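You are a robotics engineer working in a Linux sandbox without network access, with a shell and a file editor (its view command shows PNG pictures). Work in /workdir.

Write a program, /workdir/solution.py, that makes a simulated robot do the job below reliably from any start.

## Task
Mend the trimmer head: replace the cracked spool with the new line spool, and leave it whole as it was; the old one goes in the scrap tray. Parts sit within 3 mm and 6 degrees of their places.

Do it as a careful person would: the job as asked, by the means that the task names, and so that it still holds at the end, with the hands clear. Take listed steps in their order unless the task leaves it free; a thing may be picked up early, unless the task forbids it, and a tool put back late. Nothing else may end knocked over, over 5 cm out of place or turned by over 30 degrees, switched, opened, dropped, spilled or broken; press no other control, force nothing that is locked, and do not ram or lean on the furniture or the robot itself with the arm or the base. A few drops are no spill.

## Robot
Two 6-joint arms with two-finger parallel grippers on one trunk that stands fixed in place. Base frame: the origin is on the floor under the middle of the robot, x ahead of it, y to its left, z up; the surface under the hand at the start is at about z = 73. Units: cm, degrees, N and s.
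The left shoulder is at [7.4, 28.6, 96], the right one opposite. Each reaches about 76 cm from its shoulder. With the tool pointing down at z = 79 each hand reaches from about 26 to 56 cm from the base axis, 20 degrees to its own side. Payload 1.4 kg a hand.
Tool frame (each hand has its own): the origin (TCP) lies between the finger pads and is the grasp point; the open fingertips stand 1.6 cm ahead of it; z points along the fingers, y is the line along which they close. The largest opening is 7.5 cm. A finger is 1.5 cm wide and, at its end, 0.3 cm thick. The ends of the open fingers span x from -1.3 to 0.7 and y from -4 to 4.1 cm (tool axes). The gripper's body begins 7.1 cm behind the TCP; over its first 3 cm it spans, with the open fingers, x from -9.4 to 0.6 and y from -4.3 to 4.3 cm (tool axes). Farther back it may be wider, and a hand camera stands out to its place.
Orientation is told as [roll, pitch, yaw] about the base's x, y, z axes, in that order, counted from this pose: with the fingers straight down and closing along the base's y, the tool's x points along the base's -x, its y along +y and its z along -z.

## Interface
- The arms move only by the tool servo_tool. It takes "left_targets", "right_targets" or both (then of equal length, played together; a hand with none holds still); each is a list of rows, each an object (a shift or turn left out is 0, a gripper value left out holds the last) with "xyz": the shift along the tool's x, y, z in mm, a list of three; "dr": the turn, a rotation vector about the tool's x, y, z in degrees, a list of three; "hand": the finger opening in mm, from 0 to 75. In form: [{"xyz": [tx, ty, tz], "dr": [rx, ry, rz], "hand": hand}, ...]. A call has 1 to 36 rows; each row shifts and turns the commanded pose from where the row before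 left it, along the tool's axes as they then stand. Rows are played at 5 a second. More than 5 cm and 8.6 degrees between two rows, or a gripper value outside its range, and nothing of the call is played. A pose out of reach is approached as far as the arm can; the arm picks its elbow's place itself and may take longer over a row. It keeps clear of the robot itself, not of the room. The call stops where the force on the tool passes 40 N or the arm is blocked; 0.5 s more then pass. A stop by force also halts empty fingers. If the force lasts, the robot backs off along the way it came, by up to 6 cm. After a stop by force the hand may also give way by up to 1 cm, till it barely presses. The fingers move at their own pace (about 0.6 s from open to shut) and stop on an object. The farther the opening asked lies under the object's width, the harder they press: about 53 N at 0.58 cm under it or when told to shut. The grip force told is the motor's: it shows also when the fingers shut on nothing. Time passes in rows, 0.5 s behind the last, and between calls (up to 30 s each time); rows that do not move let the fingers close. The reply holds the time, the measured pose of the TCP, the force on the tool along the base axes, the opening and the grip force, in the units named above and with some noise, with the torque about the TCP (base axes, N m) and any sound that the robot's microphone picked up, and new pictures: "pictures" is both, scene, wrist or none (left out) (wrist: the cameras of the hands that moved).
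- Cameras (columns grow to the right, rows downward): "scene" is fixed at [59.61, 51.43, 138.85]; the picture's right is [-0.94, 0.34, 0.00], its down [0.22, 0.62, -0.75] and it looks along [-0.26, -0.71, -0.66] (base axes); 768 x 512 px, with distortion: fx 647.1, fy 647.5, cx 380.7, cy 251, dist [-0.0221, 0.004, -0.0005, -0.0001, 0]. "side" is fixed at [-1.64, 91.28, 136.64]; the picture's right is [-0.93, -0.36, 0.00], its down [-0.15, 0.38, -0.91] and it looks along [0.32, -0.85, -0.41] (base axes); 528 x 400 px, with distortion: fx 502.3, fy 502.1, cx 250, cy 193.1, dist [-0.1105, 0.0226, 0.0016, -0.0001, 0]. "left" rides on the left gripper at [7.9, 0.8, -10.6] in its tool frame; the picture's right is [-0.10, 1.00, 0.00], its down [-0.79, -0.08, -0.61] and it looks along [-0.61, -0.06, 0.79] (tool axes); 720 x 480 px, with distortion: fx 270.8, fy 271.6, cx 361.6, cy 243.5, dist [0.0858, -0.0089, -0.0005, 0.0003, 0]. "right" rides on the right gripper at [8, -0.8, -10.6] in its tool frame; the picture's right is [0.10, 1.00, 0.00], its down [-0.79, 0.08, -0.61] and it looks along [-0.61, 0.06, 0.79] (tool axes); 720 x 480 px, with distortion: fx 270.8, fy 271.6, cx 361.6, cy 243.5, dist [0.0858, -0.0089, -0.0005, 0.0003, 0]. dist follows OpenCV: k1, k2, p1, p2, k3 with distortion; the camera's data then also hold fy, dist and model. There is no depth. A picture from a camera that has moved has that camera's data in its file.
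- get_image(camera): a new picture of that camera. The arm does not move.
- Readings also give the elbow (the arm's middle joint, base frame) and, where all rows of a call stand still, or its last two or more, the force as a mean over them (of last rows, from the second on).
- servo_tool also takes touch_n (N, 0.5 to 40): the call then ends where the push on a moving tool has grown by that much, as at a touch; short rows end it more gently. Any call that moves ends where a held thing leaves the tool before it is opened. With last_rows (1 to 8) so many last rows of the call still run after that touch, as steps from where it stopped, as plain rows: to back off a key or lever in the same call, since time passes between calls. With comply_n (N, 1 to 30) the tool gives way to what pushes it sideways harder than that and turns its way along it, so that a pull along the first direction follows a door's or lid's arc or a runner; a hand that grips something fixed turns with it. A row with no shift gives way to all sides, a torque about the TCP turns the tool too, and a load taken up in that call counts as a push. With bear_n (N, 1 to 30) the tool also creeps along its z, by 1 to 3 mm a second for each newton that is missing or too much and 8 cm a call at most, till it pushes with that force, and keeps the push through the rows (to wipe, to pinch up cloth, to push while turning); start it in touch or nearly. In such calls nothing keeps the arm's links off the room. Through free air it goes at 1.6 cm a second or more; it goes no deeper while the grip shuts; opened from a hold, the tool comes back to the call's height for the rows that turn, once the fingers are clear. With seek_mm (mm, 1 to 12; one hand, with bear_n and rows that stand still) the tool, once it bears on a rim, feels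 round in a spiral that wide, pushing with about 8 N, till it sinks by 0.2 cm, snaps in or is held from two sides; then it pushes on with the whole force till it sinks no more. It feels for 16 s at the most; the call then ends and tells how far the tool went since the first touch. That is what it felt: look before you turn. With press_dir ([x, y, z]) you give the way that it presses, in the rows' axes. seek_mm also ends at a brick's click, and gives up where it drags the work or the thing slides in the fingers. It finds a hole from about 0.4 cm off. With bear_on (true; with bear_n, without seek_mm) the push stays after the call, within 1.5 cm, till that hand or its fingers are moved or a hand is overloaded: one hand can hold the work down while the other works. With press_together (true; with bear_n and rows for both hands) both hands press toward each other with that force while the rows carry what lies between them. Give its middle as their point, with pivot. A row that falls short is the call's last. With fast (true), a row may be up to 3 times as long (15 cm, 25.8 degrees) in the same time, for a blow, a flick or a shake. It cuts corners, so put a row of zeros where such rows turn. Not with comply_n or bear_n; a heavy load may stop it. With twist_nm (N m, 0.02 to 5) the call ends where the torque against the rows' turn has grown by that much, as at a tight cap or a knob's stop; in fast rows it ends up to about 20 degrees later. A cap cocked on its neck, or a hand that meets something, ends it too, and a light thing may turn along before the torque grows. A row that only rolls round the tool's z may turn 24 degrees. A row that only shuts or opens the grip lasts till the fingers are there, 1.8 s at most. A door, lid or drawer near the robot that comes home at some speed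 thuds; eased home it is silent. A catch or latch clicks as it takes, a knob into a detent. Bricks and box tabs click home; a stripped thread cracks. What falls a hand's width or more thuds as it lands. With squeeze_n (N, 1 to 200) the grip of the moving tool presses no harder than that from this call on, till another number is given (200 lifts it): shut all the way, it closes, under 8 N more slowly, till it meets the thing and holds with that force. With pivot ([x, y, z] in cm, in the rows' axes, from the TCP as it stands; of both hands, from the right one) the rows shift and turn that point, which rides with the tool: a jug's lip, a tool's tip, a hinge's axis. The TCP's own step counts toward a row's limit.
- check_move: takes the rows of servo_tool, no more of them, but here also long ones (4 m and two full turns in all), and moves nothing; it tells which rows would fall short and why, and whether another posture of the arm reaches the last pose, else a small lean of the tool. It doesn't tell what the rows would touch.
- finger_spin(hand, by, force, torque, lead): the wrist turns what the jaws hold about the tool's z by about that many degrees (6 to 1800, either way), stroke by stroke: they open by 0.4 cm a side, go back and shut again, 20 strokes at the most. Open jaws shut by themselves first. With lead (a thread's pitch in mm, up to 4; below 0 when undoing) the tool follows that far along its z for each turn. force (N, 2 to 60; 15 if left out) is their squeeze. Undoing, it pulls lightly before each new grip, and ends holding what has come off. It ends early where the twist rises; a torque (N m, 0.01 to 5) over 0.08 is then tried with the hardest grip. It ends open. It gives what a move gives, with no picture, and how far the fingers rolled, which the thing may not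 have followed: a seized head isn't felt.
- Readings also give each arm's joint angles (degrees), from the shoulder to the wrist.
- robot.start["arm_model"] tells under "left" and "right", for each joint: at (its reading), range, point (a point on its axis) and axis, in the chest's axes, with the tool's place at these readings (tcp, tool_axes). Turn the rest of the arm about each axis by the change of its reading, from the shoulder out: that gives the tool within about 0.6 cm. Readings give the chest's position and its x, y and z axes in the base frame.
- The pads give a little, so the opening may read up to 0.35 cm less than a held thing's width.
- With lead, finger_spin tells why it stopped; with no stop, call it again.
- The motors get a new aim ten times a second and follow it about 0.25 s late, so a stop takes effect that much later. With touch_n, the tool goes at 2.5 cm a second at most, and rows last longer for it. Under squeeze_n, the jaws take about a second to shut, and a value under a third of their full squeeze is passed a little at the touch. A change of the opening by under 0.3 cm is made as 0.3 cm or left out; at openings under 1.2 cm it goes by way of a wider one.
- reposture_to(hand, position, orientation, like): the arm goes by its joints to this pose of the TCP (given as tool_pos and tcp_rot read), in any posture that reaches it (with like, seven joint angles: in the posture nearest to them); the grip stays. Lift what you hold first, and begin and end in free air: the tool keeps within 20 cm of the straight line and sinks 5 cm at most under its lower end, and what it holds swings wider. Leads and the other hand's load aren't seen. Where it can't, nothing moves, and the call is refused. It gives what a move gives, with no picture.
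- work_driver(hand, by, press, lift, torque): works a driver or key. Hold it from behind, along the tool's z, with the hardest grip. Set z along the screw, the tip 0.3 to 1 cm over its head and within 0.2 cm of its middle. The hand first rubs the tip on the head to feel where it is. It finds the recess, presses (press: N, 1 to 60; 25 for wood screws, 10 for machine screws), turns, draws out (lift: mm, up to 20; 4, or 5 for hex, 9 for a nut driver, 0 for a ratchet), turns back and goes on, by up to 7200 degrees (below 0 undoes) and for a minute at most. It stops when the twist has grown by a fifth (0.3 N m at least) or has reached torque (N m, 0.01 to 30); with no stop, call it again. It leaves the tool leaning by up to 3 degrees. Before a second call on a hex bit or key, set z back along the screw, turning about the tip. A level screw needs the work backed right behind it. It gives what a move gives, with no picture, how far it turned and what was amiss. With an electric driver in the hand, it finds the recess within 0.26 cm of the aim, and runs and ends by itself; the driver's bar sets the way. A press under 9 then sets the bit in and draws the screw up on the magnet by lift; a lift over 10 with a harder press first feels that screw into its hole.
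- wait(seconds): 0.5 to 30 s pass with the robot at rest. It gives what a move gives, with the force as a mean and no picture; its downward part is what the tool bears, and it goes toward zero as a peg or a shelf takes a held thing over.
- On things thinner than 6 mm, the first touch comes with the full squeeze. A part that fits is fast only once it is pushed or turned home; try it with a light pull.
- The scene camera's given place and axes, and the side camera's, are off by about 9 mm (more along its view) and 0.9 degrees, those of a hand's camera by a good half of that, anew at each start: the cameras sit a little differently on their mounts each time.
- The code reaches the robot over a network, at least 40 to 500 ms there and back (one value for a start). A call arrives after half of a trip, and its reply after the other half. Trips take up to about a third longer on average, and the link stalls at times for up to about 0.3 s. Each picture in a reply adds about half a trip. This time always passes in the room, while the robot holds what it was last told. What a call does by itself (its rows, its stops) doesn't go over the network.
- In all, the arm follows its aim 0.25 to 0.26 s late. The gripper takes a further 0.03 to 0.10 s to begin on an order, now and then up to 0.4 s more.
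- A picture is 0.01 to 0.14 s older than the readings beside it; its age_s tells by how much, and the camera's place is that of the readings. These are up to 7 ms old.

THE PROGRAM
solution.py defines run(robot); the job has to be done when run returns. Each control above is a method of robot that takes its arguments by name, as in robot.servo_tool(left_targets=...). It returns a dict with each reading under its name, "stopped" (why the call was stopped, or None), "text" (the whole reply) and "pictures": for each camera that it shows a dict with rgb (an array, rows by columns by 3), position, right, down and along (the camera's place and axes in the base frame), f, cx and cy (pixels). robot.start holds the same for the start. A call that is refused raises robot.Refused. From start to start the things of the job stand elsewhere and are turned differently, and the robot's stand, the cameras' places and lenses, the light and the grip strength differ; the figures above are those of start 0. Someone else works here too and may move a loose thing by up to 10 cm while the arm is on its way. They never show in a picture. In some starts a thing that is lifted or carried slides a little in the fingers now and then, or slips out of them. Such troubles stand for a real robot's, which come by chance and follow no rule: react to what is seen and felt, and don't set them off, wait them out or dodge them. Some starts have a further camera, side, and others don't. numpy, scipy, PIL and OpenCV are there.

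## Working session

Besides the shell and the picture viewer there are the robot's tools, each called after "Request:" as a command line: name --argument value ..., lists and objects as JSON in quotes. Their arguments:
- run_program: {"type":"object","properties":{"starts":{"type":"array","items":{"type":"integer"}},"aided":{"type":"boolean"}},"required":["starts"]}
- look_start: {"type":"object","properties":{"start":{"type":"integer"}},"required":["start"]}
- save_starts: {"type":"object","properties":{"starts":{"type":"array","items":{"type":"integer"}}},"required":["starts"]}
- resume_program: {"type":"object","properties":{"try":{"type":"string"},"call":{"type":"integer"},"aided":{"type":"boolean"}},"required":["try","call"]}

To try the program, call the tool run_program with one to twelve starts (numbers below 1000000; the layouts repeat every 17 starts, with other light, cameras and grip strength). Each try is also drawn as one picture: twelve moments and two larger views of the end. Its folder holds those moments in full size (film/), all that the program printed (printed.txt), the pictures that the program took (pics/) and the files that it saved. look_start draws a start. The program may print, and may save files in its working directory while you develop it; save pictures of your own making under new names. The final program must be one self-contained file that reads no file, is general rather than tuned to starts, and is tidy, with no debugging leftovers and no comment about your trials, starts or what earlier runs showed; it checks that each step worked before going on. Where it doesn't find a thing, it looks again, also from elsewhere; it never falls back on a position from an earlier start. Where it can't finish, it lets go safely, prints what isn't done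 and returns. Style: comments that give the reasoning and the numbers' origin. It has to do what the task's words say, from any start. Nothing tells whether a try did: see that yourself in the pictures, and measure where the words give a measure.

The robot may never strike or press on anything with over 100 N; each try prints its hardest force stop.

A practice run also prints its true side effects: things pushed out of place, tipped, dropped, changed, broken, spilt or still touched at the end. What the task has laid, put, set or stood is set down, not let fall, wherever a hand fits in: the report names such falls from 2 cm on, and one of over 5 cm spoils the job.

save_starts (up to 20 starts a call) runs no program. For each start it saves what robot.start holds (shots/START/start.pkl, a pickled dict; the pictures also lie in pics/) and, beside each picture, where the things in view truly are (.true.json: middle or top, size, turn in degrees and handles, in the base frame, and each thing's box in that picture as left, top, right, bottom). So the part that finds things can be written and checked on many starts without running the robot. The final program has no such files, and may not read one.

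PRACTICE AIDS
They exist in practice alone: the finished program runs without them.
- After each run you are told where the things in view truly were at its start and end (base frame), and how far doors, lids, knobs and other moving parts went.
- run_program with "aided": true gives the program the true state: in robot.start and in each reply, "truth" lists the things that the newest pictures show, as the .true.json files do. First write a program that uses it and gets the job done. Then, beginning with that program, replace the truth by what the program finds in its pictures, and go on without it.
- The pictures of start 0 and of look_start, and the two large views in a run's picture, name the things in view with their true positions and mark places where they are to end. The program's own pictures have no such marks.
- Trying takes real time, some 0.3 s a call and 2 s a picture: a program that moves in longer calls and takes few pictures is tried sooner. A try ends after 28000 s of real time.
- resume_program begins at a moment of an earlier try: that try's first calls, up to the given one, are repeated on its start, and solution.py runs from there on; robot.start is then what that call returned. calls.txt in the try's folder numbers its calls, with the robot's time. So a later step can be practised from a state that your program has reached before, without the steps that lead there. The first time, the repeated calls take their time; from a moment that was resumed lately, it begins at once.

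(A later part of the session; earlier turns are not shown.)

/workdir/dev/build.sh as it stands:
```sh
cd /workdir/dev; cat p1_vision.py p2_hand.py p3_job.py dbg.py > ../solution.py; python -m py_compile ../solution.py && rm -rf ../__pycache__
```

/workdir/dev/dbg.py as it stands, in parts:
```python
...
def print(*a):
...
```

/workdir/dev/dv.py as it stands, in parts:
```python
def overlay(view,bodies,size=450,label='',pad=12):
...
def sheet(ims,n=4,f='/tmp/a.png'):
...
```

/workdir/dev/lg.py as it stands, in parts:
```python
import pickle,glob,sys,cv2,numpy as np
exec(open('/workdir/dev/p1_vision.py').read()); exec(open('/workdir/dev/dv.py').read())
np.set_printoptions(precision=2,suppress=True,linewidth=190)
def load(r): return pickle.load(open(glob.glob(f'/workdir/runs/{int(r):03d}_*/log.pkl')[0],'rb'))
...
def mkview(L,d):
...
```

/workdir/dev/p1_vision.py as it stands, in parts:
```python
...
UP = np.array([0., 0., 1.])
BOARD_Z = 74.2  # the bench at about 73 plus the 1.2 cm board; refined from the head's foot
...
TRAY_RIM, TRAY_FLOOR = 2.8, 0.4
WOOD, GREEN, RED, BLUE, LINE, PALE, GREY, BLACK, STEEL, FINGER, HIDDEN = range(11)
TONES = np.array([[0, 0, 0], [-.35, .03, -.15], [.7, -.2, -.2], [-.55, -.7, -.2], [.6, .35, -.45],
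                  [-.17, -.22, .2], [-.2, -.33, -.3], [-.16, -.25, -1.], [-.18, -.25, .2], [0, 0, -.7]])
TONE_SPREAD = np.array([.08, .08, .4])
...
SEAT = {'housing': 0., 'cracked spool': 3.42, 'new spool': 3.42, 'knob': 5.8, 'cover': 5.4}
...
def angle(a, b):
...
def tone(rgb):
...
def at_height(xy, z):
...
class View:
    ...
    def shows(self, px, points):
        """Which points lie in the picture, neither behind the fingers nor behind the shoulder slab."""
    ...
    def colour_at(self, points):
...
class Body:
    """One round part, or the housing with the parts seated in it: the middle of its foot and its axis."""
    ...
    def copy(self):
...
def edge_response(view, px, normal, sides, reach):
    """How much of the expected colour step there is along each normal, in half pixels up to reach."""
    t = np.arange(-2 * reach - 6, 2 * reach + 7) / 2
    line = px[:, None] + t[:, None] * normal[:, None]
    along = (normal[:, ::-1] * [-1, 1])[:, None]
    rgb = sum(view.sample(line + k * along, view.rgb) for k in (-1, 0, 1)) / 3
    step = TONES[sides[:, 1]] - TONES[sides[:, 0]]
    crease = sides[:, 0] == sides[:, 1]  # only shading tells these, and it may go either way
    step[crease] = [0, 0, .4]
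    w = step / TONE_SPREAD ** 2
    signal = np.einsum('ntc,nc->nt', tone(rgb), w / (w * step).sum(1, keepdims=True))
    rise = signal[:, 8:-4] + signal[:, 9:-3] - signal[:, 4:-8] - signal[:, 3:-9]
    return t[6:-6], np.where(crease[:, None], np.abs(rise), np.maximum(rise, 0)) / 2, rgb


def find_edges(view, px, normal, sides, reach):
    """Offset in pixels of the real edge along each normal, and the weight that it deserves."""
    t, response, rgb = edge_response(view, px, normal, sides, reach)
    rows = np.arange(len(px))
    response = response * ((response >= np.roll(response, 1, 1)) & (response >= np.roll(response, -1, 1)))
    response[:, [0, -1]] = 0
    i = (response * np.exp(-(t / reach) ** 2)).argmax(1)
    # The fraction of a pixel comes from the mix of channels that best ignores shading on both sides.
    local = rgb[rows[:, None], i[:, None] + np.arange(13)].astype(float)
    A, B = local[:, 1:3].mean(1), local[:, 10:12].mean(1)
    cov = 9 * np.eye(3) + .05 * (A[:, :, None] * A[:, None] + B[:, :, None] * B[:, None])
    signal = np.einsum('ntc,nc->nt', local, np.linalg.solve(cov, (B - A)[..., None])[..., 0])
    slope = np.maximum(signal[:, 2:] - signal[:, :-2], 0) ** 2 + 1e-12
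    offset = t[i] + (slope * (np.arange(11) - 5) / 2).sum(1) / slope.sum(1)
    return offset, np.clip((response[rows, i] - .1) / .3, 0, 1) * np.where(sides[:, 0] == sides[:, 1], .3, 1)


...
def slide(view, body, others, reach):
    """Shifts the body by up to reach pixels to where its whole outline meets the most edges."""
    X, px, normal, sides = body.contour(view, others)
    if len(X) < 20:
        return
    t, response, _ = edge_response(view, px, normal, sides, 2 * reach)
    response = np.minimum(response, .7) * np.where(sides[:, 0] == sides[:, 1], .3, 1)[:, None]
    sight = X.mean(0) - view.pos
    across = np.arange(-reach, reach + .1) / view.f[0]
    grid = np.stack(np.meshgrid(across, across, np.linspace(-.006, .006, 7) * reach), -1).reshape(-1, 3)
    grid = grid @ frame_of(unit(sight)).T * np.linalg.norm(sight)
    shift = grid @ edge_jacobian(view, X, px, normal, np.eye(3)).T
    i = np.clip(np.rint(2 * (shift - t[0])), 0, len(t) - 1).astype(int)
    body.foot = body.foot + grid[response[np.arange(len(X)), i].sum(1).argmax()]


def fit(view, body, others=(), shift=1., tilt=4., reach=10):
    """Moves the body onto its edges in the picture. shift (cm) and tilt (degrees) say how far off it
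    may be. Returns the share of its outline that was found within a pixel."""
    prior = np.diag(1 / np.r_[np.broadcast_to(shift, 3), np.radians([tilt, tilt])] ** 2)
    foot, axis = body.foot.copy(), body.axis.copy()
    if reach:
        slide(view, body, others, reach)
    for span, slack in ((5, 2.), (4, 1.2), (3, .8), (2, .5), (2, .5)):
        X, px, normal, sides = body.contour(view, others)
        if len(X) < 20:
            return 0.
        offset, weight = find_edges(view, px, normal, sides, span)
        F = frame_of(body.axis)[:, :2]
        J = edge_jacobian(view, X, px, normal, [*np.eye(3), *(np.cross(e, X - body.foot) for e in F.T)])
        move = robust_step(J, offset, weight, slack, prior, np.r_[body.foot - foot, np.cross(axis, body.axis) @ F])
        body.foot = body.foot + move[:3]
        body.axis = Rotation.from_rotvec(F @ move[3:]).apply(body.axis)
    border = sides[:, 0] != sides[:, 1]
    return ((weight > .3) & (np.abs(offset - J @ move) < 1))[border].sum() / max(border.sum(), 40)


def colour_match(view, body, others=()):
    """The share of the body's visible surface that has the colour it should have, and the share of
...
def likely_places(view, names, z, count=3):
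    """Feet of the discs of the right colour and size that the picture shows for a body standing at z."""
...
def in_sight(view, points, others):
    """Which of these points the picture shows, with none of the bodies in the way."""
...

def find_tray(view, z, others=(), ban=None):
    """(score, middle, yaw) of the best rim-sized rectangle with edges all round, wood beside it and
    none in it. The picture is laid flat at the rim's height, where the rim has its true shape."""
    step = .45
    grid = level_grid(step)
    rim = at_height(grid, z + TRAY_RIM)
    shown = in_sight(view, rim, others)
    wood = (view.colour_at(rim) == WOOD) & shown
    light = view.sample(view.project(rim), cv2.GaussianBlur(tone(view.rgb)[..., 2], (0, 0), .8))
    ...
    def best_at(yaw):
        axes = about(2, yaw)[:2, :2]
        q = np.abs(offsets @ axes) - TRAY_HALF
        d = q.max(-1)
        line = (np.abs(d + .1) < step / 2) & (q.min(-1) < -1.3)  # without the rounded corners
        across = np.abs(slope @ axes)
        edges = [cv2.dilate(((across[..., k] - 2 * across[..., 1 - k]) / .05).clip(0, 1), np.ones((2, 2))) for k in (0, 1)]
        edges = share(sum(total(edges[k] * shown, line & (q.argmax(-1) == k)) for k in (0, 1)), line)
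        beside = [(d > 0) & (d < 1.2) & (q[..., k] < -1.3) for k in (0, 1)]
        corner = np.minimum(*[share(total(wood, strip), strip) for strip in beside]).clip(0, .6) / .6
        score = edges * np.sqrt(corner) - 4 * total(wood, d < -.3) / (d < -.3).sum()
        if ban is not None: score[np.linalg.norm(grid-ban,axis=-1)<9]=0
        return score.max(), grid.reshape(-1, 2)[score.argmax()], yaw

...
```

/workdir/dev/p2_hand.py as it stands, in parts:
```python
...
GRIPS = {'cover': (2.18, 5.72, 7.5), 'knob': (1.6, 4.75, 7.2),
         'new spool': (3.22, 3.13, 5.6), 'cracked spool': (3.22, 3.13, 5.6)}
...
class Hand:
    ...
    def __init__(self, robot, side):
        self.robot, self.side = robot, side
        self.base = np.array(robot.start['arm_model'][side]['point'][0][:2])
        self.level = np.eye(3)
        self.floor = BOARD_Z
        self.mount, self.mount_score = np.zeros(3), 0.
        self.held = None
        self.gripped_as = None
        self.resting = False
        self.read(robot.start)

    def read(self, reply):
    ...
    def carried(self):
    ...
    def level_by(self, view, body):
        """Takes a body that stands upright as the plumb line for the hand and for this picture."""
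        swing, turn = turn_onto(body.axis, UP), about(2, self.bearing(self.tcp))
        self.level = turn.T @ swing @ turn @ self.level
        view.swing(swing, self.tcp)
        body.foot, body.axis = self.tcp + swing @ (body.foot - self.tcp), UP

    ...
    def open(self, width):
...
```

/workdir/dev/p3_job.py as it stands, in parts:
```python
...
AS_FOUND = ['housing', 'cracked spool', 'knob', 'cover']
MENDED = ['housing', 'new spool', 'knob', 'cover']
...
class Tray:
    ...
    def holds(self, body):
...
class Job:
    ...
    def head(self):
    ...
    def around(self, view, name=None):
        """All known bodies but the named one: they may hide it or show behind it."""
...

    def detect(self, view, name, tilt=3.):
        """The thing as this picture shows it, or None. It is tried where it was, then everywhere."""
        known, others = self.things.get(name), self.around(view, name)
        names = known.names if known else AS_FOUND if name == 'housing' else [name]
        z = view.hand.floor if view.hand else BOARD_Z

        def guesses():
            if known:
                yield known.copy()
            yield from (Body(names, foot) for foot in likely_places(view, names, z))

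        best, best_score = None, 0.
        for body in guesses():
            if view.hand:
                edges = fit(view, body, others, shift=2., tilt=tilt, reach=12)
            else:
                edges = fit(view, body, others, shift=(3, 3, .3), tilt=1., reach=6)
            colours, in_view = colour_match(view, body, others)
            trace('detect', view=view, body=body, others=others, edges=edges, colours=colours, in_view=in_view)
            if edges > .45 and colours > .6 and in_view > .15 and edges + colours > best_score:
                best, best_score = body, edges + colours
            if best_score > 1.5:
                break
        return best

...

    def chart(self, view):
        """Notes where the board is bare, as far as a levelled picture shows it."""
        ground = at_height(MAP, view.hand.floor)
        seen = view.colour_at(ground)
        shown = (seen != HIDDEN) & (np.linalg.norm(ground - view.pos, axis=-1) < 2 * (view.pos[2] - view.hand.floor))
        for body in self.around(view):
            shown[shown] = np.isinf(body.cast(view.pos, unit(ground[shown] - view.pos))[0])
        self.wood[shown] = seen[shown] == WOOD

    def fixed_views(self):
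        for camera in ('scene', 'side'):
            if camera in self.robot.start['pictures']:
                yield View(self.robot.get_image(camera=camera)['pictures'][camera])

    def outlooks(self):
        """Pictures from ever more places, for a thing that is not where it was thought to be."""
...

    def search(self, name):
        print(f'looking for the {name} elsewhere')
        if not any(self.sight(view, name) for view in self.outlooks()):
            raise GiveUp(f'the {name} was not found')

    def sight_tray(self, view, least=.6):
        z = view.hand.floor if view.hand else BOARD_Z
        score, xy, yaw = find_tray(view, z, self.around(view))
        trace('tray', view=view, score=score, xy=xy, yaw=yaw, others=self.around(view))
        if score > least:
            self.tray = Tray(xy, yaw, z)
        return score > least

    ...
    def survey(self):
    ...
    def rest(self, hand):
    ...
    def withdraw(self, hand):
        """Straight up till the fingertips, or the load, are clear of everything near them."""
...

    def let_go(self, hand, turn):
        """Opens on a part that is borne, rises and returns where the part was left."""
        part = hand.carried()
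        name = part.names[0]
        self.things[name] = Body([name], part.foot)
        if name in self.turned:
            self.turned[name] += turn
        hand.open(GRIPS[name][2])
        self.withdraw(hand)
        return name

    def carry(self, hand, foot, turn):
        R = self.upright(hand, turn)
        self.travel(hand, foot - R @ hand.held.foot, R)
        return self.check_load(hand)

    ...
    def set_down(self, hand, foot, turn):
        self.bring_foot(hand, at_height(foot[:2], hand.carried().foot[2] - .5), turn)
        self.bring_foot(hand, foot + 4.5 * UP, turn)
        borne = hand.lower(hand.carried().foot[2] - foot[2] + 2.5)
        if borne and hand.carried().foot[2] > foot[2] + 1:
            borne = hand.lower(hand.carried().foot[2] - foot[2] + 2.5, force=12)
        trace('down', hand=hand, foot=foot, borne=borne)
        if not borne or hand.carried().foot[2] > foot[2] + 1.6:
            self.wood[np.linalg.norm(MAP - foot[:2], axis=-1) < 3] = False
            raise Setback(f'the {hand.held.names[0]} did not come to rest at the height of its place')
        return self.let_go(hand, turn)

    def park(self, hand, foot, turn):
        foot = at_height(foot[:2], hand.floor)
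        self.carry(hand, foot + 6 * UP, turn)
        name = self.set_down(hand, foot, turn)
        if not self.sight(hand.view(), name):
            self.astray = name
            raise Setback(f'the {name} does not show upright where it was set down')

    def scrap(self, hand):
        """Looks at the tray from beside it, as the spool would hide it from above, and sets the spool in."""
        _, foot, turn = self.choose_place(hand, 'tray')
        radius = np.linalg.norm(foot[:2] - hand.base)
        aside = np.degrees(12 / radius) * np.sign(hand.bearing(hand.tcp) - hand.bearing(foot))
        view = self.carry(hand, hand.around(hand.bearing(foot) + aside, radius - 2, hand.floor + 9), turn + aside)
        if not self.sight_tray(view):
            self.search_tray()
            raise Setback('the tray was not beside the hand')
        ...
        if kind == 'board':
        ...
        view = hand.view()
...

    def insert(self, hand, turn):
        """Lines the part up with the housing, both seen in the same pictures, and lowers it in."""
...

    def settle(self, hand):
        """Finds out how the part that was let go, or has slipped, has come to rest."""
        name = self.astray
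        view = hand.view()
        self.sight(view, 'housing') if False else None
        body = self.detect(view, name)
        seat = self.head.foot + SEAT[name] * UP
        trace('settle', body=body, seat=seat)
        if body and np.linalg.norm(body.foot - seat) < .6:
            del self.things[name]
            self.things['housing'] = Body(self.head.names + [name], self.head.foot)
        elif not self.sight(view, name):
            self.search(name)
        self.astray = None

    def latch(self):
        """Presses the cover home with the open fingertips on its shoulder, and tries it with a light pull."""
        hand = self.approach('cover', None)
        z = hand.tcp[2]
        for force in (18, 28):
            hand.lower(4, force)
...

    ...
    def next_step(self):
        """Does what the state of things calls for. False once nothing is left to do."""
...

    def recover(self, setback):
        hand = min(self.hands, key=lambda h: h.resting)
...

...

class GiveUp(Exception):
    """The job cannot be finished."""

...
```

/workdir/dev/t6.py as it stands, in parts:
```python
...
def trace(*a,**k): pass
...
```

```bash
cd /workdir; sed -n '30,200p' runs/013_start2/trace.txt | cut -c1-160
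```

```text
 61   100 held #79 left cracked spool 1 [37.29 -3.9  81.67] tilt 0.13 e 1.0 c  v  T[36.7, -4.9] z81.7 t1
 61   100 place 0.75 tray [46.65 15.5  74.6 ] 20
 61   100 place 0.75 tray [46.65 15.5  74.6 ] 20
 63   102 held #84 left cracked spool 1 [39.62  6.24 83.13] tilt 1.41 e 0.76 c  v  T[39.3, 5.5] z83.2 t1
 63   102 tray #85 0.8 [47.1 14.6] -88 ([47.0, 14.4, 75.6], -90.0)
 63   102 place 0.85 tray [47.1  14.6  74.43] 10
 65   106 held #89 left cracked spool 1 [47.13 14.53 82.57] tilt 1.87 e 0.2 c  v  T[47.0, 14.3] z82.8 t1
 65   106 held #90 left cracked spool 1 [47.15 14.49 82.52] tilt 2.14 e 0.21 c  v  T[47.0, 14.3] z82.8 t1
 65   106 tray #91 0.93 [46.65 14.6 ] -88 ([47.0, 14.4, 75.6], -90.0)
 65   106 place 0.85 tray [46.65 14.6  74.43] 10
 68   115 down [ 0.05 -0.05 -0.01] True F [2.1 0.  0.8]
 72   119 detect #100 left cracked spool 1 [47.05 14.49 75.89] tilt 2.39 e 0.32 c 0.99 v 1.0 T[46.6, 14.2] z74.6 t0
 72   119 detect #101 left cracked spool 1 [37.08  1.2  74.7 ] tilt 1.39 e 0.02 c 0.61 v 0.85 T[46.6, 14.2] z74.6 t0
 72   119 detect #102 left cracked spool 1 [45.13 10.13 73.02] tilt 1.12 e 0.14 c 0.99 v 1.0 T[46.6, 14.2] z74.6 t0
 72   119 detect #103 left cracked spool 1 [ 39.   -10.    74.03] tilt 0.0 e 0.0 c 0.0 v 0.0 T[46.6, 14.2] z74.6 t0
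 72   119 tray #104 0.79 [47.1 14.6] -90 ([47.0, 14.4, 75.6], -90.0)
 72   119 grip new spool right [ 0.  0. 10.] 1.16
 76   130 detect #109 right new spool 1 [ 36.42 -28.32  74.13] tilt 0.64 e 0.91 c 0.95 v 1.0 T[36.4, -28.3] z74.2 t0
 79   134 detect #113 right new spool 1 [ 36.43 -28.22  74.15] tilt 0.89 e 1.0 c 0.92 v 0.99 T[36.4, -28.3] z74.2 t0
 81   136 near [ 0.14 -0.04  1.01] F [-1.9 -0.8  0.7]
 83   140 closed new spool [ 36.59 -28.22  78.46] 3.09 F [0.1 0.4 3. ]
 84   143 !! None stopped in row 8 (right hand): the held thing left the tool; the commanded pose is now the [] [36.68, -28.22, 81.2]
 84   143 ## the new spool slipped from the fingers
 87   146 detect #122 right new spool 1 [ 36.64 -28.35  74.13] tilt 1.26 e 0.96 c 0.95 v 1.0 T[36.5, -28.5] z74.2 t0
 87   146 settle body (['new spool'], array([ 36.64, -28.35,  74.13]), array([-0.02, -0.01,  1.  ])) seat [37.3  -4.06 77.45]
 87   146 detect #123 right new spool 1 [ 36.64 -28.35  74.13] tilt 1.26 e 0.96 c 0.95 v 1.0 T[36.5, -28.5] z74.2 t0
 87   146 grip new spool right [ 0.  0. 10.] 0.17
 90   150 detect #127 right new spool 1 [ 36.45 -28.55  74.19] tilt 0.57 e 0.94 c 0.95 v 1.0 T[36.5, -28.5] z74.2 t0
 93   153 detect #131 right new spool 1 [ 36.54 -28.49  74.12] tilt 0.68 e 1.0 c 0.92 v 0.99 T[36.5, -28.5] z74.2 t0
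 95   156 near [0.01 0.03 1.05] F [-0.7  0.3  1.3]
 97   160 closed new spool [ 36.63 -28.36  78.24] 3.12 F [3.2 0.3 3.4]
100   164 held #139 right new spool 1 [ 36.68 -28.42  81.88] tilt 0.69 e 1.0 c  v  T[36.6, -28.5] z81.8 t0
100   164 place 0.14 housing [37.3  -4.06 77.45] 20
102   167 held #143 right new spool 1 [37.42 -3.88 82.04] tilt 0.52 e 0.79 c  v  T[37.8, -5.1] z81.7 t1
102   167 detect #144 right housing 1 [36.46 -3.66 74.46] tilt 1.0 e 0.96 c 0.96 v 0.51 T[36.8, -5.1] z74.2 t0
102   167 align [ 0.95 -0.09  4.16] 1.23 true [1.   0.   4.13] 1
104   168 held #147 right new spool 1 [36.52 -4.16 82.14] tilt 0.82 e 0.78 c  v  T[36.9, -5.4] z81.8 t1
104   168 detect #148 right housing 1 [36.44 -3.72 74.48] tilt 0.25 e 0.93 c 0.96 v 0.44 T[36.8, -5.1] z74.2 t0
104   168 align [ 0.1  -0.41  4.25] 1.03 true [ 0.1  -0.3   4.23] 1
106   170 held #151 right new spool 1 [36.34 -3.81 82.19] tilt 0.19 e 0.73 c  v  T[36.7, -5.1] z81.9 t1
106   170 detect #152 right housing 1 [36.43 -3.73 74.5 ] tilt 0.23 e 0.89 c 0.96 v 0.45 T[36.8, -5.1] z74.2 t0
106   170 align [-0.08 -0.05  4.27] 0.18 true [-0.1   0.    4.33] 1
108   173 entry [-0.11  0.07  3.53] 0.26 F [0.7 0.  0.5]
111   178 held #158 right new spool 1 [36.37 -3.68 77.89] tilt 0.32 e 0.61 c  v  T[36.8, -5.0] z77.6 t0
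111   178 held #159 right new spool 1 [36.36 -3.69 77.9 ] tilt 0.37 e 0.58 c  v  T[36.8, -5.0] z77.6 t0
111   178 seat [-0.04  0.09 -0.04] 0.32 F [3.3 2.5 2.2]
115   183 detect #164 right new spool 1 [36.39 -3.71 77.93] tilt 0.12 e 0.7 c 0.97 v 0.94 T[36.8, -5.0] z77.6 t0
115   183 settle body (['new spool'], array([36.39, -3.71, 77.93]), array([0., 0., 1.])) seat [36.41 -3.77 77.92]
115   183 grip knob right [ 0. -5. 20.] 0.88
118   189 detect #168 right knob 1 [ 48.75 -33.92  74.25] tilt 0.44 e 1.0 c 1.0 v 1.0 T[48.7, -34.0] z74.2 t0
121   192 detect #172 right knob 1 [ 48.4  -33.56  74.19] tilt 0.04 e 0.0 c 0.07 v 1.0 T[43.0, -35.4] z74.2 t0
121   192 detect #173 right knob 1 [ 43.05 -35.28  74.37] tilt 0.27 e 1.0 c 1.0 v 0.96 T[43.0, -35.4] z74.2 t0
121   192 ## the knob is not where it was
123   196 grip knob right [ 0.  0. 20.] 0.6
125   198 detect #178 right knob 1 [ 43.06 -35.67  74.28] tilt 0.12 e 1.0 c 1.0 v 1.0 T[43.0, -35.4] z74.2 t0
128   201 detect #182 right knob 1 [ 43.03 -35.55  74.12] tilt 0.34 e 0.97 c 1.0 v 1.0 T[43.0, -35.4] z74.2 t0
130   204 near [ 0.05 -0.07  1.12] F [-0.3  0.7  1. ]
132   208 closed knob [ 42.98 -35.6   76.59] 4.68 F [ 0.2 -0.4  0.2]
135   212 held #190 right knob 1 [ 43.02 -35.59  82.02] tilt 0.32 e 0.96 c  v  T[43.0, -35.5] z82.0 t0
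135   212 place 0.21 housing [36.41 -3.77 80.3 ] 0
138   217 held #195 right knob 1 [36.45 -3.83 83.8 ] tilt 0.78 e 0.92 c  v  T[36.7, -4.9] z83.6 t1
138   217 detect #196 right housing 2 [36.48 -3.84 74.4 ] tilt 0.46 e 0.86 c 0.92 v 0.7 T[36.8, -5.1] z74.2 t0
138   217 align [-0.04  0.09  3.6 ] 1.16 true [-0.1  0.2  3.6] 1
140   218 held #199 right knob 1 [36.57 -4.12 83.24] tilt 0.35 e 0.94 c  v  T[36.8, -5.2] z83.1 t0
140   218 detect #200 right housing 2 [36.55 -3.9  74.36] tilt 0.16 e 0.81 c 0.92 v 0.69 T[36.8, -5.1] z74.2 t0
140   218 align [ 0.02 -0.2   3.08] 0.51 true [ 0.  -0.1  3.1] 0
142   222 entry [0.03 0.05 2.25] 0.12 F [-0.8  1.2 -0.3]
144   225 held #205 right knob 1 [36.57 -3.85 80.11] tilt 0.31 e 0.93 c  v  T[36.8, -5.1] z80.0 t0
144   225 seat [ 0.01  0.08 -0.05] 0.31 F [-1.5 -0.1  1. ]
148   230 detect #210 right knob 1 [36.53 -3.98 80.06] tilt 1.24 e 0.72 c 0.98 v 1.0 T[36.8, -5.1] z80.0 t0
148   230 settle body (['knob'], array([36.53, -3.98, 80.06]), array([0.02, 0.01, 1.  ])) seat [36.56 -3.93 80.16]
148   230 grip cover right [ 0. -5. 30.] 0.5
150   233 detect #213 right cover 1 [ 47.02 -18.12  74.29] tilt 0.6 e 0.87 c 0.99 v 1.0 T[46.9, -18.8] z74.2 t0
153   236 detect #217 right cover 1 [ 46.86 -18.    74.35] tilt 0.19 e 0.93 c 0.99 v 1.0 T[46.9, -18.8] z74.2 t0
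155   239 near [-0.   -0.02  1.  ] F [-2.3 -0.7  0.1]
157   243 closed cover [ 46.92 -18.05  77.62] 5.7 F [ 0.3 -0.2  4.4]
160   246 held #225 right cover 1 [ 46.84 -17.94  82.03] tilt 0.47 e 0.7 c  v  T[46.8, -18.8] z81.7 t0
160   246 place 0.19 housing [36.56 -3.93 79.76] 0
163   251 held #230 right cover 1 [36.57 -3.97 85.23] tilt 0.93 e 0.83 c  v  T[36.8, -5.1] z84.7 t1
163   251 detect #231 right housing 3 [36.55 -3.89 74.58] tilt 0.1 e 0.7 c 0.94 v 0.49 T[36.8, -5.1] z74.2 t0
163   251 align [ 0.03 -0.1   5.25] 0.93 true [0.   0.   5.25] 1
165   252 held #234 right cover 1 [36.6  -3.92 84.27] tilt 0.19 e 0.78 c  v  T[36.8, -5.1] z83.8 t0
165   252 detect #235 right housing 3 [36.56 -3.85 74.63] tilt 0.27 e 0.68 c 0.94 v 0.51 T[36.8, -5.1] z74.2 t0
165   252 align [ 0.06 -0.03  4.24] 0.45 true [0.   0.   4.25] 0
167   256 entry [-0.07  0.04  3.5 ] 0.18 F [ 1.6  0.1 -0.4]
169   260 held #240 right cover 1 [36.56 -3.83 80.08] tilt 0.22 e 0.99 c  v  T[36.8, -5.1] z79.7 t0
169   260 seat [0.02 0.08 0.05] 0.22 F [-0.3  0.9  2.4]
173   264 detect #245 right cover 1 [36.61 -3.86 80.15] tilt 0.19 e 0.99 c 0.91 v 0.89 T[36.8, -5.1] z79.7 t0
173   264 settle body (['cover'], array([36.61, -3.86, 80.15]), array([ 0., -0.,  1.])) seat [36.54 -3.9  80.03]
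173   264 grip cover right [ 0.  0. 40.] 0.0
175   266 detect #248 right housing 4 [36.29 -3.89 74.57] tilt 0.69 e 0.9 c 0.94 v 1.0 T[36.8, -5.1] z74.2 t0
178   269 detect #252 right housing 4 [36.55 -3.92 74.53] tilt 0.07 e 0.91 c 0.95 v 0.99 T[36.8, -5.1] z74.2 t0
180   272 near [-0.02  0.01  1.01] F [-0.2 -0.5  1.3]
182   275 !! snap stopped in row 7 (right hand): the force on the tool changed by as much as was asked; the  [] [36.56, -3.92, 82.82]
182   275 pressed [36.56 -3.92 82.82] [0.6 0.3 3.7]
185   280 pull rise 0.16 pull 6.3
```

```bash
cd /workdir/dev; python lg.py 13 f 89 100 164 245
```

```text
(no output)
```

View /tmp/a.png

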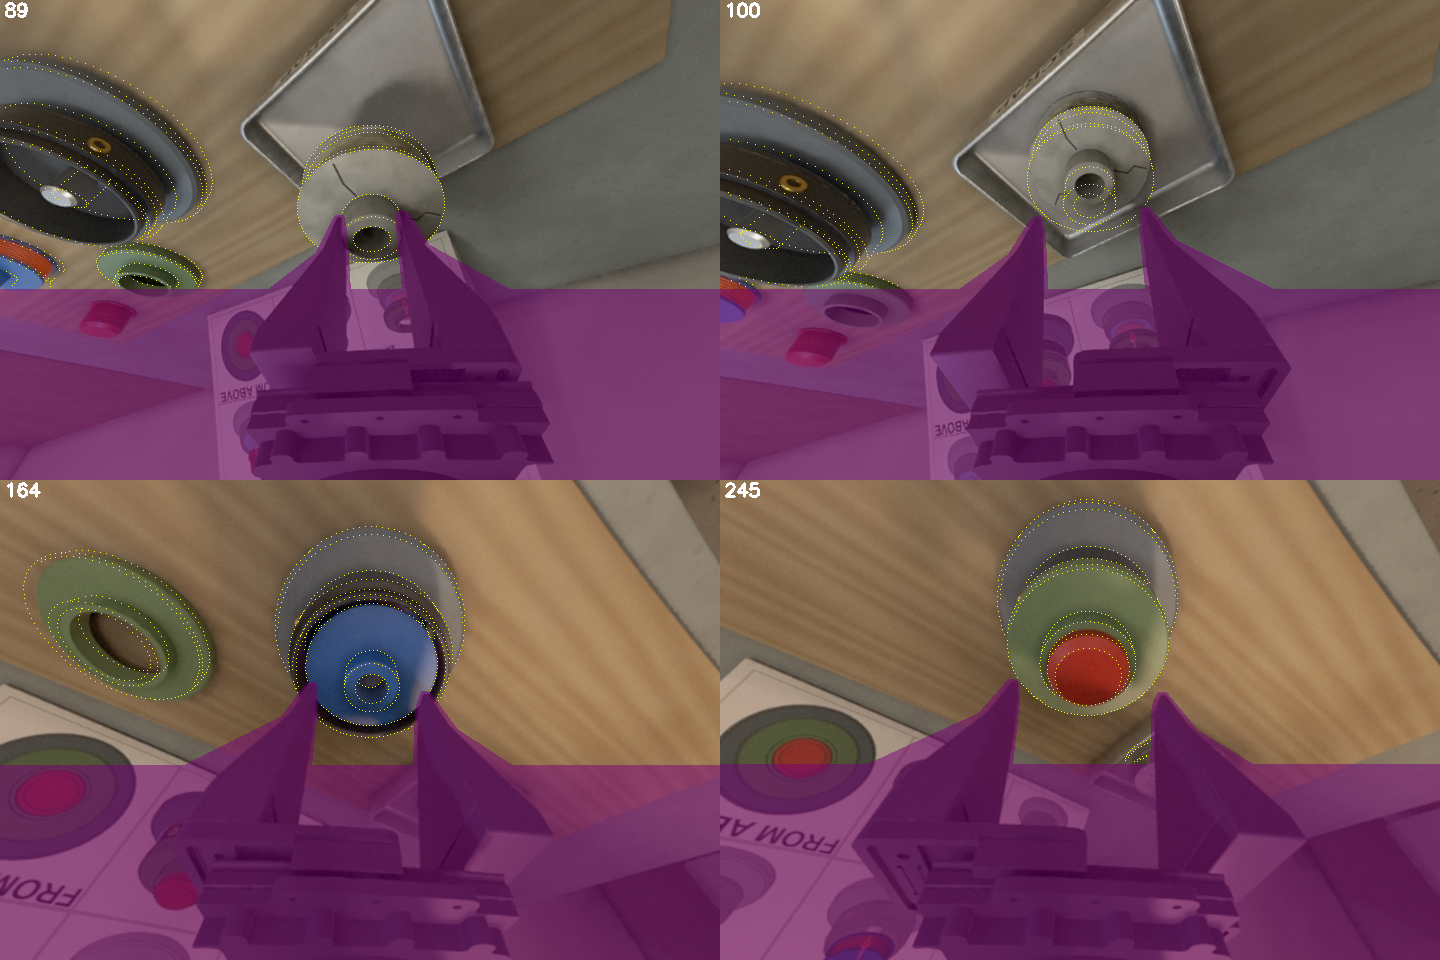

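```bash
cd /workdir/dev; python - <<'EOF'
s=open('p1_vision.py').read()
old=s[s.index("    step = TONES[sides[:, 1]]"):s.index("def find_edges(")]
new='''    crease = sides[:, 0] == sides[:, 1]
    step = TONES[sides[:, 1]] - TONES[sides[:, 0]] + 1e-3 * crease[:, None]
    w = step / TONE_SPREAD ** 2
    tones = tone(rgb)
    change = (tones[:, 8:-4] + tones[:, 9:-3] - tones[:, 4:-8] - tones[:, 3:-9]) / 2
    rise = np.einsum('ntc,nc->nt', change, w / (w * step).sum(1, keepdims=True)) * ~crease[:, None]
    # Only shading tells a crease, or the pale spool from steel, and it may go either way.
    shading = np.abs(change[..., 2]) / .4 * (crease | (sides == PALE).any(1))[:, None]
    return t[6:-6], np.maximum(rise, shading), rgb


def trust(sides):
    """The weight of an edge. A crease counts less than a change of colour, but not on the pale spool,
    which has little else."""
    return np.where((sides[:, 0] == sides[:, 1]) & (sides[:, 0] != PALE), .3, 1)


'''
s=s.replace(old,new)
s=s.replace("* np.where(sides[:, 0] == sides[:, 1], .3, 1)[:, None]","* trust(sides)[:, None]").replace("* np.where(sides[:, 0] == sides[:, 1], .3, 1)","* trust(sides)")
s=s.replace("border = sides[:, 0] != sides[:, 1]","border = trust(sides) == 1")
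s=s.replace("        if ban is not None: score[np.linalg.norm(grid-ban,axis=-1)<9]=0\n","").replace(", ban=None","")
open('p1_vision.py','w').write(s)
EOF
cat > t7.py <<'EOF'
from lg import *
L=load(sys.argv[1]); ims=[]
for i in map(int,sys.argv[2:]):
    e=L[i]; v=mkview(L,e[1]); b=Body(*e[2]); o=[Body(*x) for x in e[3]]
    if i==100: b.foot=np.array([46.7,14.55,74.42]); b.axis=UP
    q=fit(v,b,o,*((2.,3.,12) if e[0]=='detect' else (.3,3,6))); print(i,e[4],q,b.foot,angle(b.axis,UP),colour_match(v,b,o)); ims.append(overlay(v,[b],400,str(i)))
sheet(ims)
EOF
python t7.py 13 79 84 89 100 101 102
```

```text
79 1.0 0.7632398753894081 [37.3  -3.92 81.66] 0.5378125003993304 (np.float64(0.7573839662447257), np.float64(0.8745387453874539))
84 0.7586206896551724 0.6809815950920245 [39.62  6.25 83.13] 0.823576444284847 (np.float64(0.7954070981210856), np.float64(0.8805147058823529))
89 0.20175438596491227 0.6842105263157895 [47.12 14.55 82.59] 1.8233860323928082 (np.float64(0.913135593220339), np.float64(0.87569573283859))
100 0.31932773109243695 0.6577181208053692 [46.82 14.54 74.38] 1.1856507879724838 (np.float64(0.9713774597495528), np.float64(1.0))
101 0.023255813953488372 0.23333333333333334 [36.81 -0.41 74.74] 1.213471440023586 (np.float64(0.7763975155279503), np.float64(0.6326129666011788))
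102 0.13861386138613863 0.2188679245283019 [45.46  9.56 71.91] 3.474598004962107 (np.float64(0.9911504424778761), np.float64(1.0))
```

View /tmp/a.png

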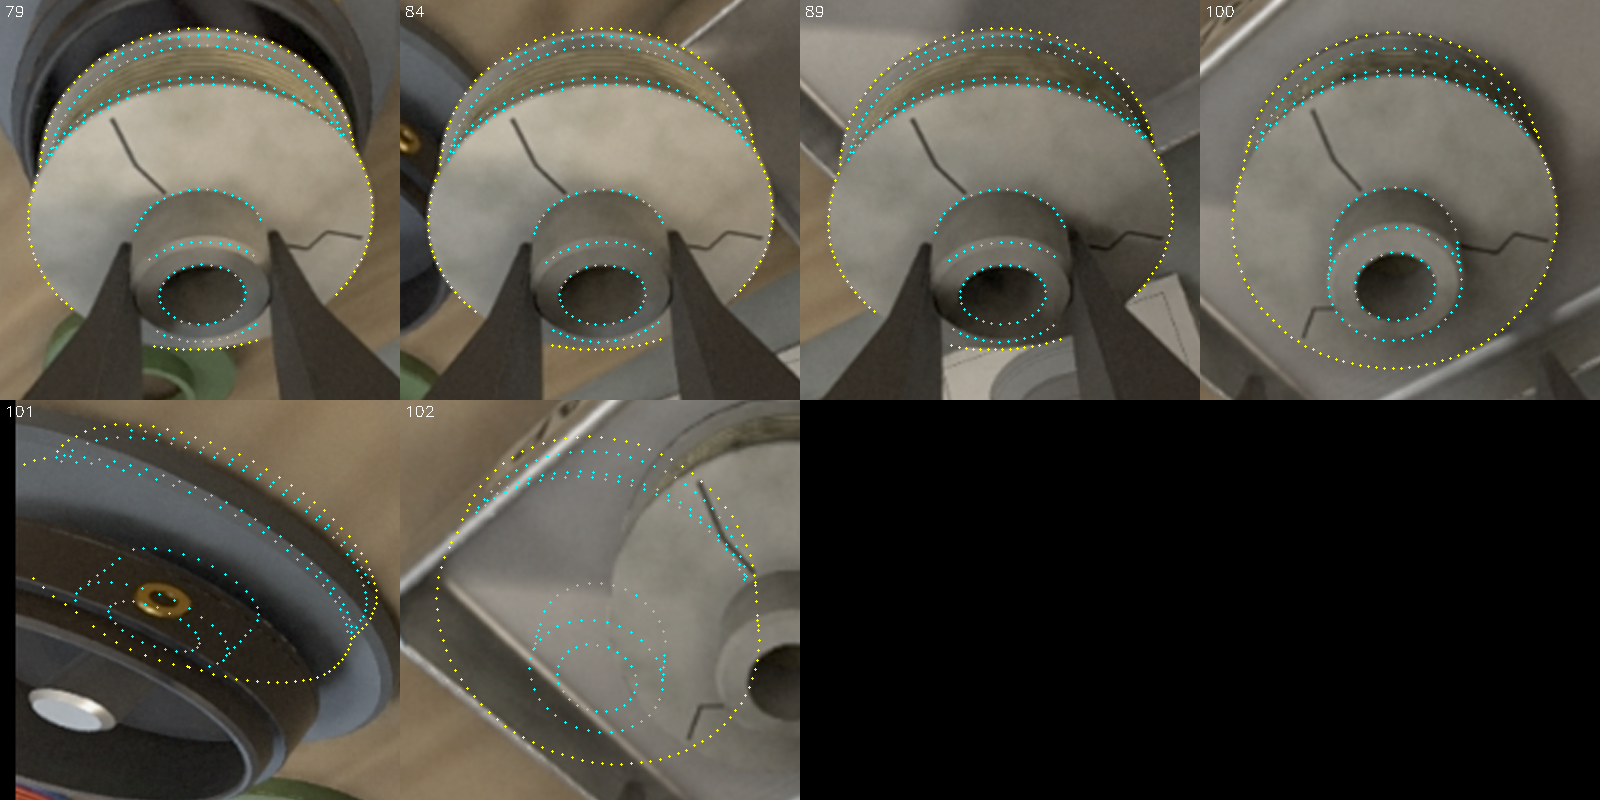

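```bash
cd /workdir/dev; python - <<'EOF'
s=open('p3_job.py').read()
def sub(a,b,new):
    global s
    i=s.index(a); j=s.index(b,i); s=s[:i]+new+s[j:]
sub("    def detect(self","    def chart(self",'''    def guesses(self, view, name):
        """Poses to try: where the thing was, where it may have fallen, then wherever its colour shows."""
        known = self.things.get(name)
        names = known.names if known else AS_FOUND if name == 'housing' else [name]
        z = view.hand.floor if view.hand else BOARD_Z
        if known:
            yield known.copy()
        if name == self.astray:
            yield Body(names, self.head.foot + SEAT[name] * UP)
        yield from (Body(names, foot) for foot in likely_places(view, names, z))
        if name == self.astray == 'cracked spool':
            for x in (-2.2, 0, 2.2):
                for y in (-.9, .9):
                    yield Body(names, self.tray.foot + self.tray.axes @ [x, y, TRAY_FLOOR])

    def detect(self, view, name):
        """The thing as this picture shows it, or None."""
        others = self.around(view, name)
        best, best_score = None, 0.
        for body in self.guesses(view, name):
            if view.hand:
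                edges = fit(view, body, others, shift=2., tilt=8. if name == self.astray else 3., reach=12)
            else:
                edges = fit(view, body, others, shift=(3, 3, .3), tilt=1., reach=6)
            colours, in_view = colour_match(view, body, others)
            trace('detect', view=view, body=body, others=others, edges=edges, colours=colours, in_view=in_view)
            if edges > .45 and colours > .6 and in_view > .15 and edges + colours > best_score:
                best, best_score = body, edges + colours
            if best_score > 1.45:
                break
        return best

    def sight(self, view, name):
        """Notes where a picture shows the thing. False if it doesn't show it."""
        body, hand = self.detect(view, name), view.hand
        if body is None:
            return False
        if not hand:
            body.axis = UP
        elif name == 'housing' or angle(body.axis, UP) < (5 if hand.levelled else 9):
            hand.level_by(view, body)
            if name == 'housing' or abs(body.foot[2] - hand.floor) < 1.5:
                hand.floor = body.foot[2]
        self.things[name] = body
        if hand:
            self.chart(view)
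        return True

''')
sub("        seen = view.colour_at(ground)","    def fixed_views",'''        shown = in_sight(view, ground, self.around(view))
        shown &= np.linalg.norm(ground - view.pos, axis=-1) < 2 * (view.pos[2] - view.hand.floor)
        self.wood[shown] = view.colour_at(ground[shown]) == WOOD

''')
sub("    def let_go(self","    def carry(",'''    def let_go(self, hand, turn):
        """Opens on a part that is borne, rises and looks how it stands."""
        part = hand.carried()
        self.astray = name = part.names[0]
        self.things[name] = part
        if name in self.turned:
            self.turned[name] += turn
        hand.open(GRIPS[name][2])
        self.withdraw(hand)
        self.settle(hand)

''')
s=s.replace("        return self.let_go(hand, turn)","        self.let_go(hand, turn)")
sub("        name = self.set_down(hand, foot, turn)\n        if not self.sight","    def scrap(","        self.set_down(hand, foot, turn)\n\n")
sub("        name = self.set_down(hand, foot, turn)\n        view","    def insert(","        self.set_down(hand, foot, turn)\n\n")
sub("        self.astray = name\n        self.settle(hand)\n\n    def settle","    def latch(",'''
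    def settle(self, hand):
        """Finds out how the part that was let go, or has slipped, has come to rest."""
        name, view = self.astray, hand.view()
        if not self.sight(view, name):
            view = self.search(name)
        if view.hand and np.linalg.norm(self.things[name].foot - self.head.foot - SEAT[name] * UP) < 3:
            if self.sight(view, 'housing') and self.sight(view, name):
                part, stack = self.things[name], self.head.names + [name]
                off = part.foot - self.head.foot - SEAT[name] * UP
                trace('settle', off=off, tilt=angle(part.axis, UP))
                if np.linalg.norm(off) < .45 and part.axis[2] == 1 and stack in (MENDED[:len(stack)], AS_FOUND[:len(stack)]):
                    del self.things[name]
                    self.things['housing'] = Body(stack, self.head.foot)
        elif name == 'cracked spool':
            self.sight_tray(view)
            self.scrapped = self.tray.holds(self.things[name])
        self.astray = None

''')
sub("    def search(self","    def sight_tray",'''    def search(self, name):
        print(f'looking for the {name} elsewhere')
        for view in self.outlooks():
            if self.sight(view, name):
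                return view
        raise GiveUp(f'the {name} was not found')

''')
sub("    def recover(self","class GiveUp",'''    def recover(self):
        """After a setback: clear of the work, with open fingers unless they hold a part."""
        for hand in self.hands:
            if not hand.resting:
                if not hand.held:
                    hand.open(7.5)
                self.withdraw(hand)
                if self.astray:
                    self.settle(hand)

    def mend(self):
        self.survey()
        setbacks, shaken = 0, False
        while setbacks < 8:
            try:
                if shaken:
                    self.recover()
                shaken = False
                if not self.next_step():
                    break
            except Setback as setback:
                print(setback)
                setbacks, shaken = setbacks + 1, True
                if isinstance(setback, Slip):
                    self.astray = name = setback.part.names[0]
                    self.things[name] = Body([name], at_height(setback.part.foot[:2], self.head.foot[2]))
        for hand in self.hands:
            self.rest(hand)


''')
open('p3_job.py','w').write(s)
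s=open('p2_hand.py').read()
s=s.replace("        self.level = np.eye(3)\n","        self.level, self.levelled = np.eye(3), False\n")
s=s.replace("        self.level = turn.T @ swing @ turn @ self.level\n","        self.level, self.levelled = turn.T @ swing @ turn @ self.level, True\n")
open('p2_hand.py','w').write(s)
EOF
sh build.sh
```

```text
(no output)
```

Request:
run_program --starts '[0,1,3,5,7,11]' --aided true

```text
start 0: the program ran to its end; ended at 361 s after 202 calls; force stops 0; side effects: none; picture: runs/014_start0/film.png
truly, at the start (base frame, cm): trimmer head middle [47.6, -8.9, 77.4], turned -103.0 degrees; new line spool middle [33.1, -26.4, 76.2], turned -163.0 degrees; bump knob middle [47.6, -8.9, 81.8], turned -103.0 degrees; head cover middle [47.6, -8.9, 81.0], turned -103.0 degrees; scrap tray top [48.5, 8.5, 74.6], turned 91.0 degrees; trimmer head board middle [41.5, -13.6, 73.6], turned -89.0 degrees; scrap tray middle [48.5, 8.5, 75.6], turned -89.0 degrees
truly, at the end (base frame, cm): trimmer head middle [47.6, -8.9, 77.4], turned -103.0 degrees; new line spool middle [47.6, -9.0, 79.6], turned -153.0 degrees; bump knob middle [47.6, -9.0, 81.8], turned -101.0 degrees; head cover middle [47.6, -8.9, 81.0], turned -102.0 degrees; cracked spool middle [47.8, 9.9, 76.6], turned -73.0 degrees; scrap tray top [48.5, 8.5, 74.6], turned 91.0 degrees; trimmer head board middle [41.5, -13.6, 73.6], turned -89.0 degrees

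start 1: the program ran to its end; ended at 251 s after 167 calls; force stops 0; side effects: none; picture: runs/014_start1/film.png
truly, at the start (base frame, cm): trimmer head middle [44.9, 8.3, 77.4], turned -49.0 degrees; new line spool middle [42.5, -7.9, 76.2], turned 105.0 degrees; bump knob middle [44.9, 8.3, 81.8], turned -49.0 degrees; head cover middle [44.9, 8.3, 81.0], turned -49.0 degrees; scrap tray top [52.9, 26.9, 74.6], turned 88.0 degrees; trimmer head board middle [44.8, 5.1, 73.6], turned -92.0 degrees; scrap tray middle [52.9, 26.9, 75.6], turned -92.0 degrees
truly, at the end (base frame, cm): trimmer head middle [44.9, 8.3, 77.4], turned -49.0 degrees; new line spool middle [45.0, 8.3, 79.6], turned 115.0 degrees; bump knob middle [45.0, 8.3, 81.8], turned -49.0 degrees; head cover middle [44.9, 8.3, 81.0], turned -49.0 degrees; cracked spool middle [52.9, 26.9, 76.6], turned -39.0 degrees; scrap tray top [52.9, 26.9, 74.6], turned 88.0 degrees; scrap tray middle [52.9, 26.9, 75.6], turned -92.0 degrees

start 3: the program ran to its end; ended at 286 s after 191 calls; force stops 0; side effects: none; picture: runs/014_start3/film.png
truly, at the start (base frame, cm): trimmer head middle [47.0, -13.2, 77.4], turned -93.0 degrees; new line spool middle [42.9, -33.8, 76.2], turned 79.0 degrees; bump knob middle [47.0, -13.2, 81.8], turned -93.0 degrees; head cover middle [47.0, -13.2, 81.0], turned -93.0 degrees; scrap tray top [53.8, 15.3, 74.6], turned 92.0 degrees; trimmer head board middle [46.9, -6.8, 73.6], turned -88.0 degrees; scrap tray middle [53.8, 15.3, 75.6], turned -88.0 degrees
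truly, at the end (base frame, cm): trimmer head middle [47.0, -13.2, 77.4], turned -93.0 degrees; new line spool middle [47.0, -13.2, 79.6], turned 149.0 degrees; bump knob middle [47.0, -13.2, 81.8], turned -92.0 degrees; head cover middle [47.0, -13.2, 81.0], turned -94.0 degrees; cracked spool middle [52.8, 15.2, 76.6], turned -64.0 degrees; scrap tray top [53.8, 15.3, 74.6], turned 92.0 degrees

start 5: the program ran to its end; ended at 364 s after 224 calls; force stops 0; side effects: th cover is still touched; picture: runs/014_start5/film.png
truly, at the start (base frame, cm): trimmer head middle [44.9, 0.2, 77.4], turned -113.0 degrees; new line spool middle [42.9, -24.6, 76.2], turned -166.0 degrees; bump knob middle [44.9, 0.2, 81.8], turned -113.0 degrees; head cover middle [44.9, 0.2, 81.0], turned -113.0 degrees; scrap tray top [57.9, 21.6, 74.6], turned 89.0 degrees; trimmer head board middle [49.9, -0.2, 73.6], turned -91.0 degrees; scrap tray middle [57.9, 21.6, 75.6], turned -91.0 degrees
truly, at the end (base frame, cm): trimmer head middle [44.9, 0.2, 77.4], turned -113.0 degrees; new line spool middle [44.8, 0.3, 79.6], turned -153.0 degrees; bump knob middle [44.8, 0.2, 81.8], turned -114.0 degrees; head cover middle [25.9, -44.5, 96.9], turned 138.0 degrees; cracked spool middle [57.9, 20.5, 76.6], turned -113.0 degrees; scrap tray top [57.9, 21.6, 74.6], turned 89.0 degrees
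64 looking for the tray elsewhere
66 the tray was not beside the hand
92 looking for the tray elsewhere
93 the tray was not beside the hand
133 the new spool is not where it was
208 looking for the housing elsewhere
209 the head was not under the hand
211 looking for the housing elsewhere
213 the head was not under the hand
215 looking for the housing elsewhere
216 the head was not under the hand
218 looking for the housing elsewhere
220 the head was not under the hand
222 looking for the housing elsewhere
223 the head was not under the hand

start 7: the program ran to its end; ended at 274 s after 185 calls; force stops 0; side effects: none; picture: runs/014_start7/film.png
truly, at the start (base frame, cm): trimmer head middle [31.7, 6.4, 77.4], turned -102.0 degrees; new line spool middle [43.5, -19.7, 76.2], turned -106.0 degrees; bump knob middle [31.7, 6.4, 81.8], turned -102.0 degrees; head cover middle [31.7, 6.4, 81.0], turned -102.0 degrees; scrap tray top [44.1, 25.9, 74.6], turned 87.0 degrees; trimmer head board middle [35.4, 4.3, 73.6], turned -93.0 degrees; scrap tray middle [44.1, 25.9, 75.6], turned -93.0 degrees; trimmer head leaflet middle [66.3, -1.7, 86.3], turned -88.0 degrees
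truly, at the end (base frame, cm): trimmer head middle [31.7, 6.4, 77.4], turned -102.0 degrees; new line spool middle [31.8, 6.4, 79.6], turned -85.0 degrees; bump knob middle [31.8, 6.5, 81.8], turned -102.0 degrees; head cover middle [31.7, 6.4, 81.0], turned -102.0 degrees; cracked spool middle [44.0, 26.1, 76.6], turned -72.0 degrees; scrap tray top [44.1, 25.9, 74.6], turned 87.0 degrees; scrap tray middle [44.1, 25.9, 75.6], turned -93.0 degrees
80 the new spool is not where it was

start 11: the program ran to its end; ended at 262 s after 174 calls; force stops 0; side effects: none; picture: runs/014_start11/film.png
truly, at the start (base frame, cm): trimmer head middle [23.7, 21.3, 77.4], turned -34.0 degrees; new line spool middle [38.0, 15.3, 76.2], turned -60.0 degrees; bump knob middle [23.8, 21.3, 81.8], turned -35.0 degrees; head cover middle [23.7, 21.3, 81.0], turned -34.0 degrees; scrap tray top [12.5, 49.0, 74.6], turned 134.0 degrees; trimmer head leaflet middle [39.0, 54.0, 86.3], turned -48.0 degrees; scrap tray middle [12.5, 49.0, 75.6], turned -46.0 degrees; trimmer head board middle [22.2, 28.1, 73.6], turned -46.0 degrees
truly, at the end (base frame, cm): trimmer head middle [23.7, 21.3, 77.4], turned -34.0 degrees; new line spool middle [23.8, 21.3, 79.6], turned -60.0 degrees; bump knob middle [23.7, 21.3, 81.8], turned -35.0 degrees; head cover middle [23.7, 21.3, 81.0], turned -34.0 degrees; cracked spool middle [11.2, 50.5, 76.6], turned 56.0 degrees; scrap tray top [12.5, 49.0, 74.6], turned 134.0 degrees; trimmer head leaflet middle [39.0, 54.0, 86.3], turned -48.0 degrees; scrap tray middle [12.5, 49.0, 75.6], turned -46.0 degrees; trimmer head board middle [22.2, 28.1, 73.6], turned -46.0 degrees
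```

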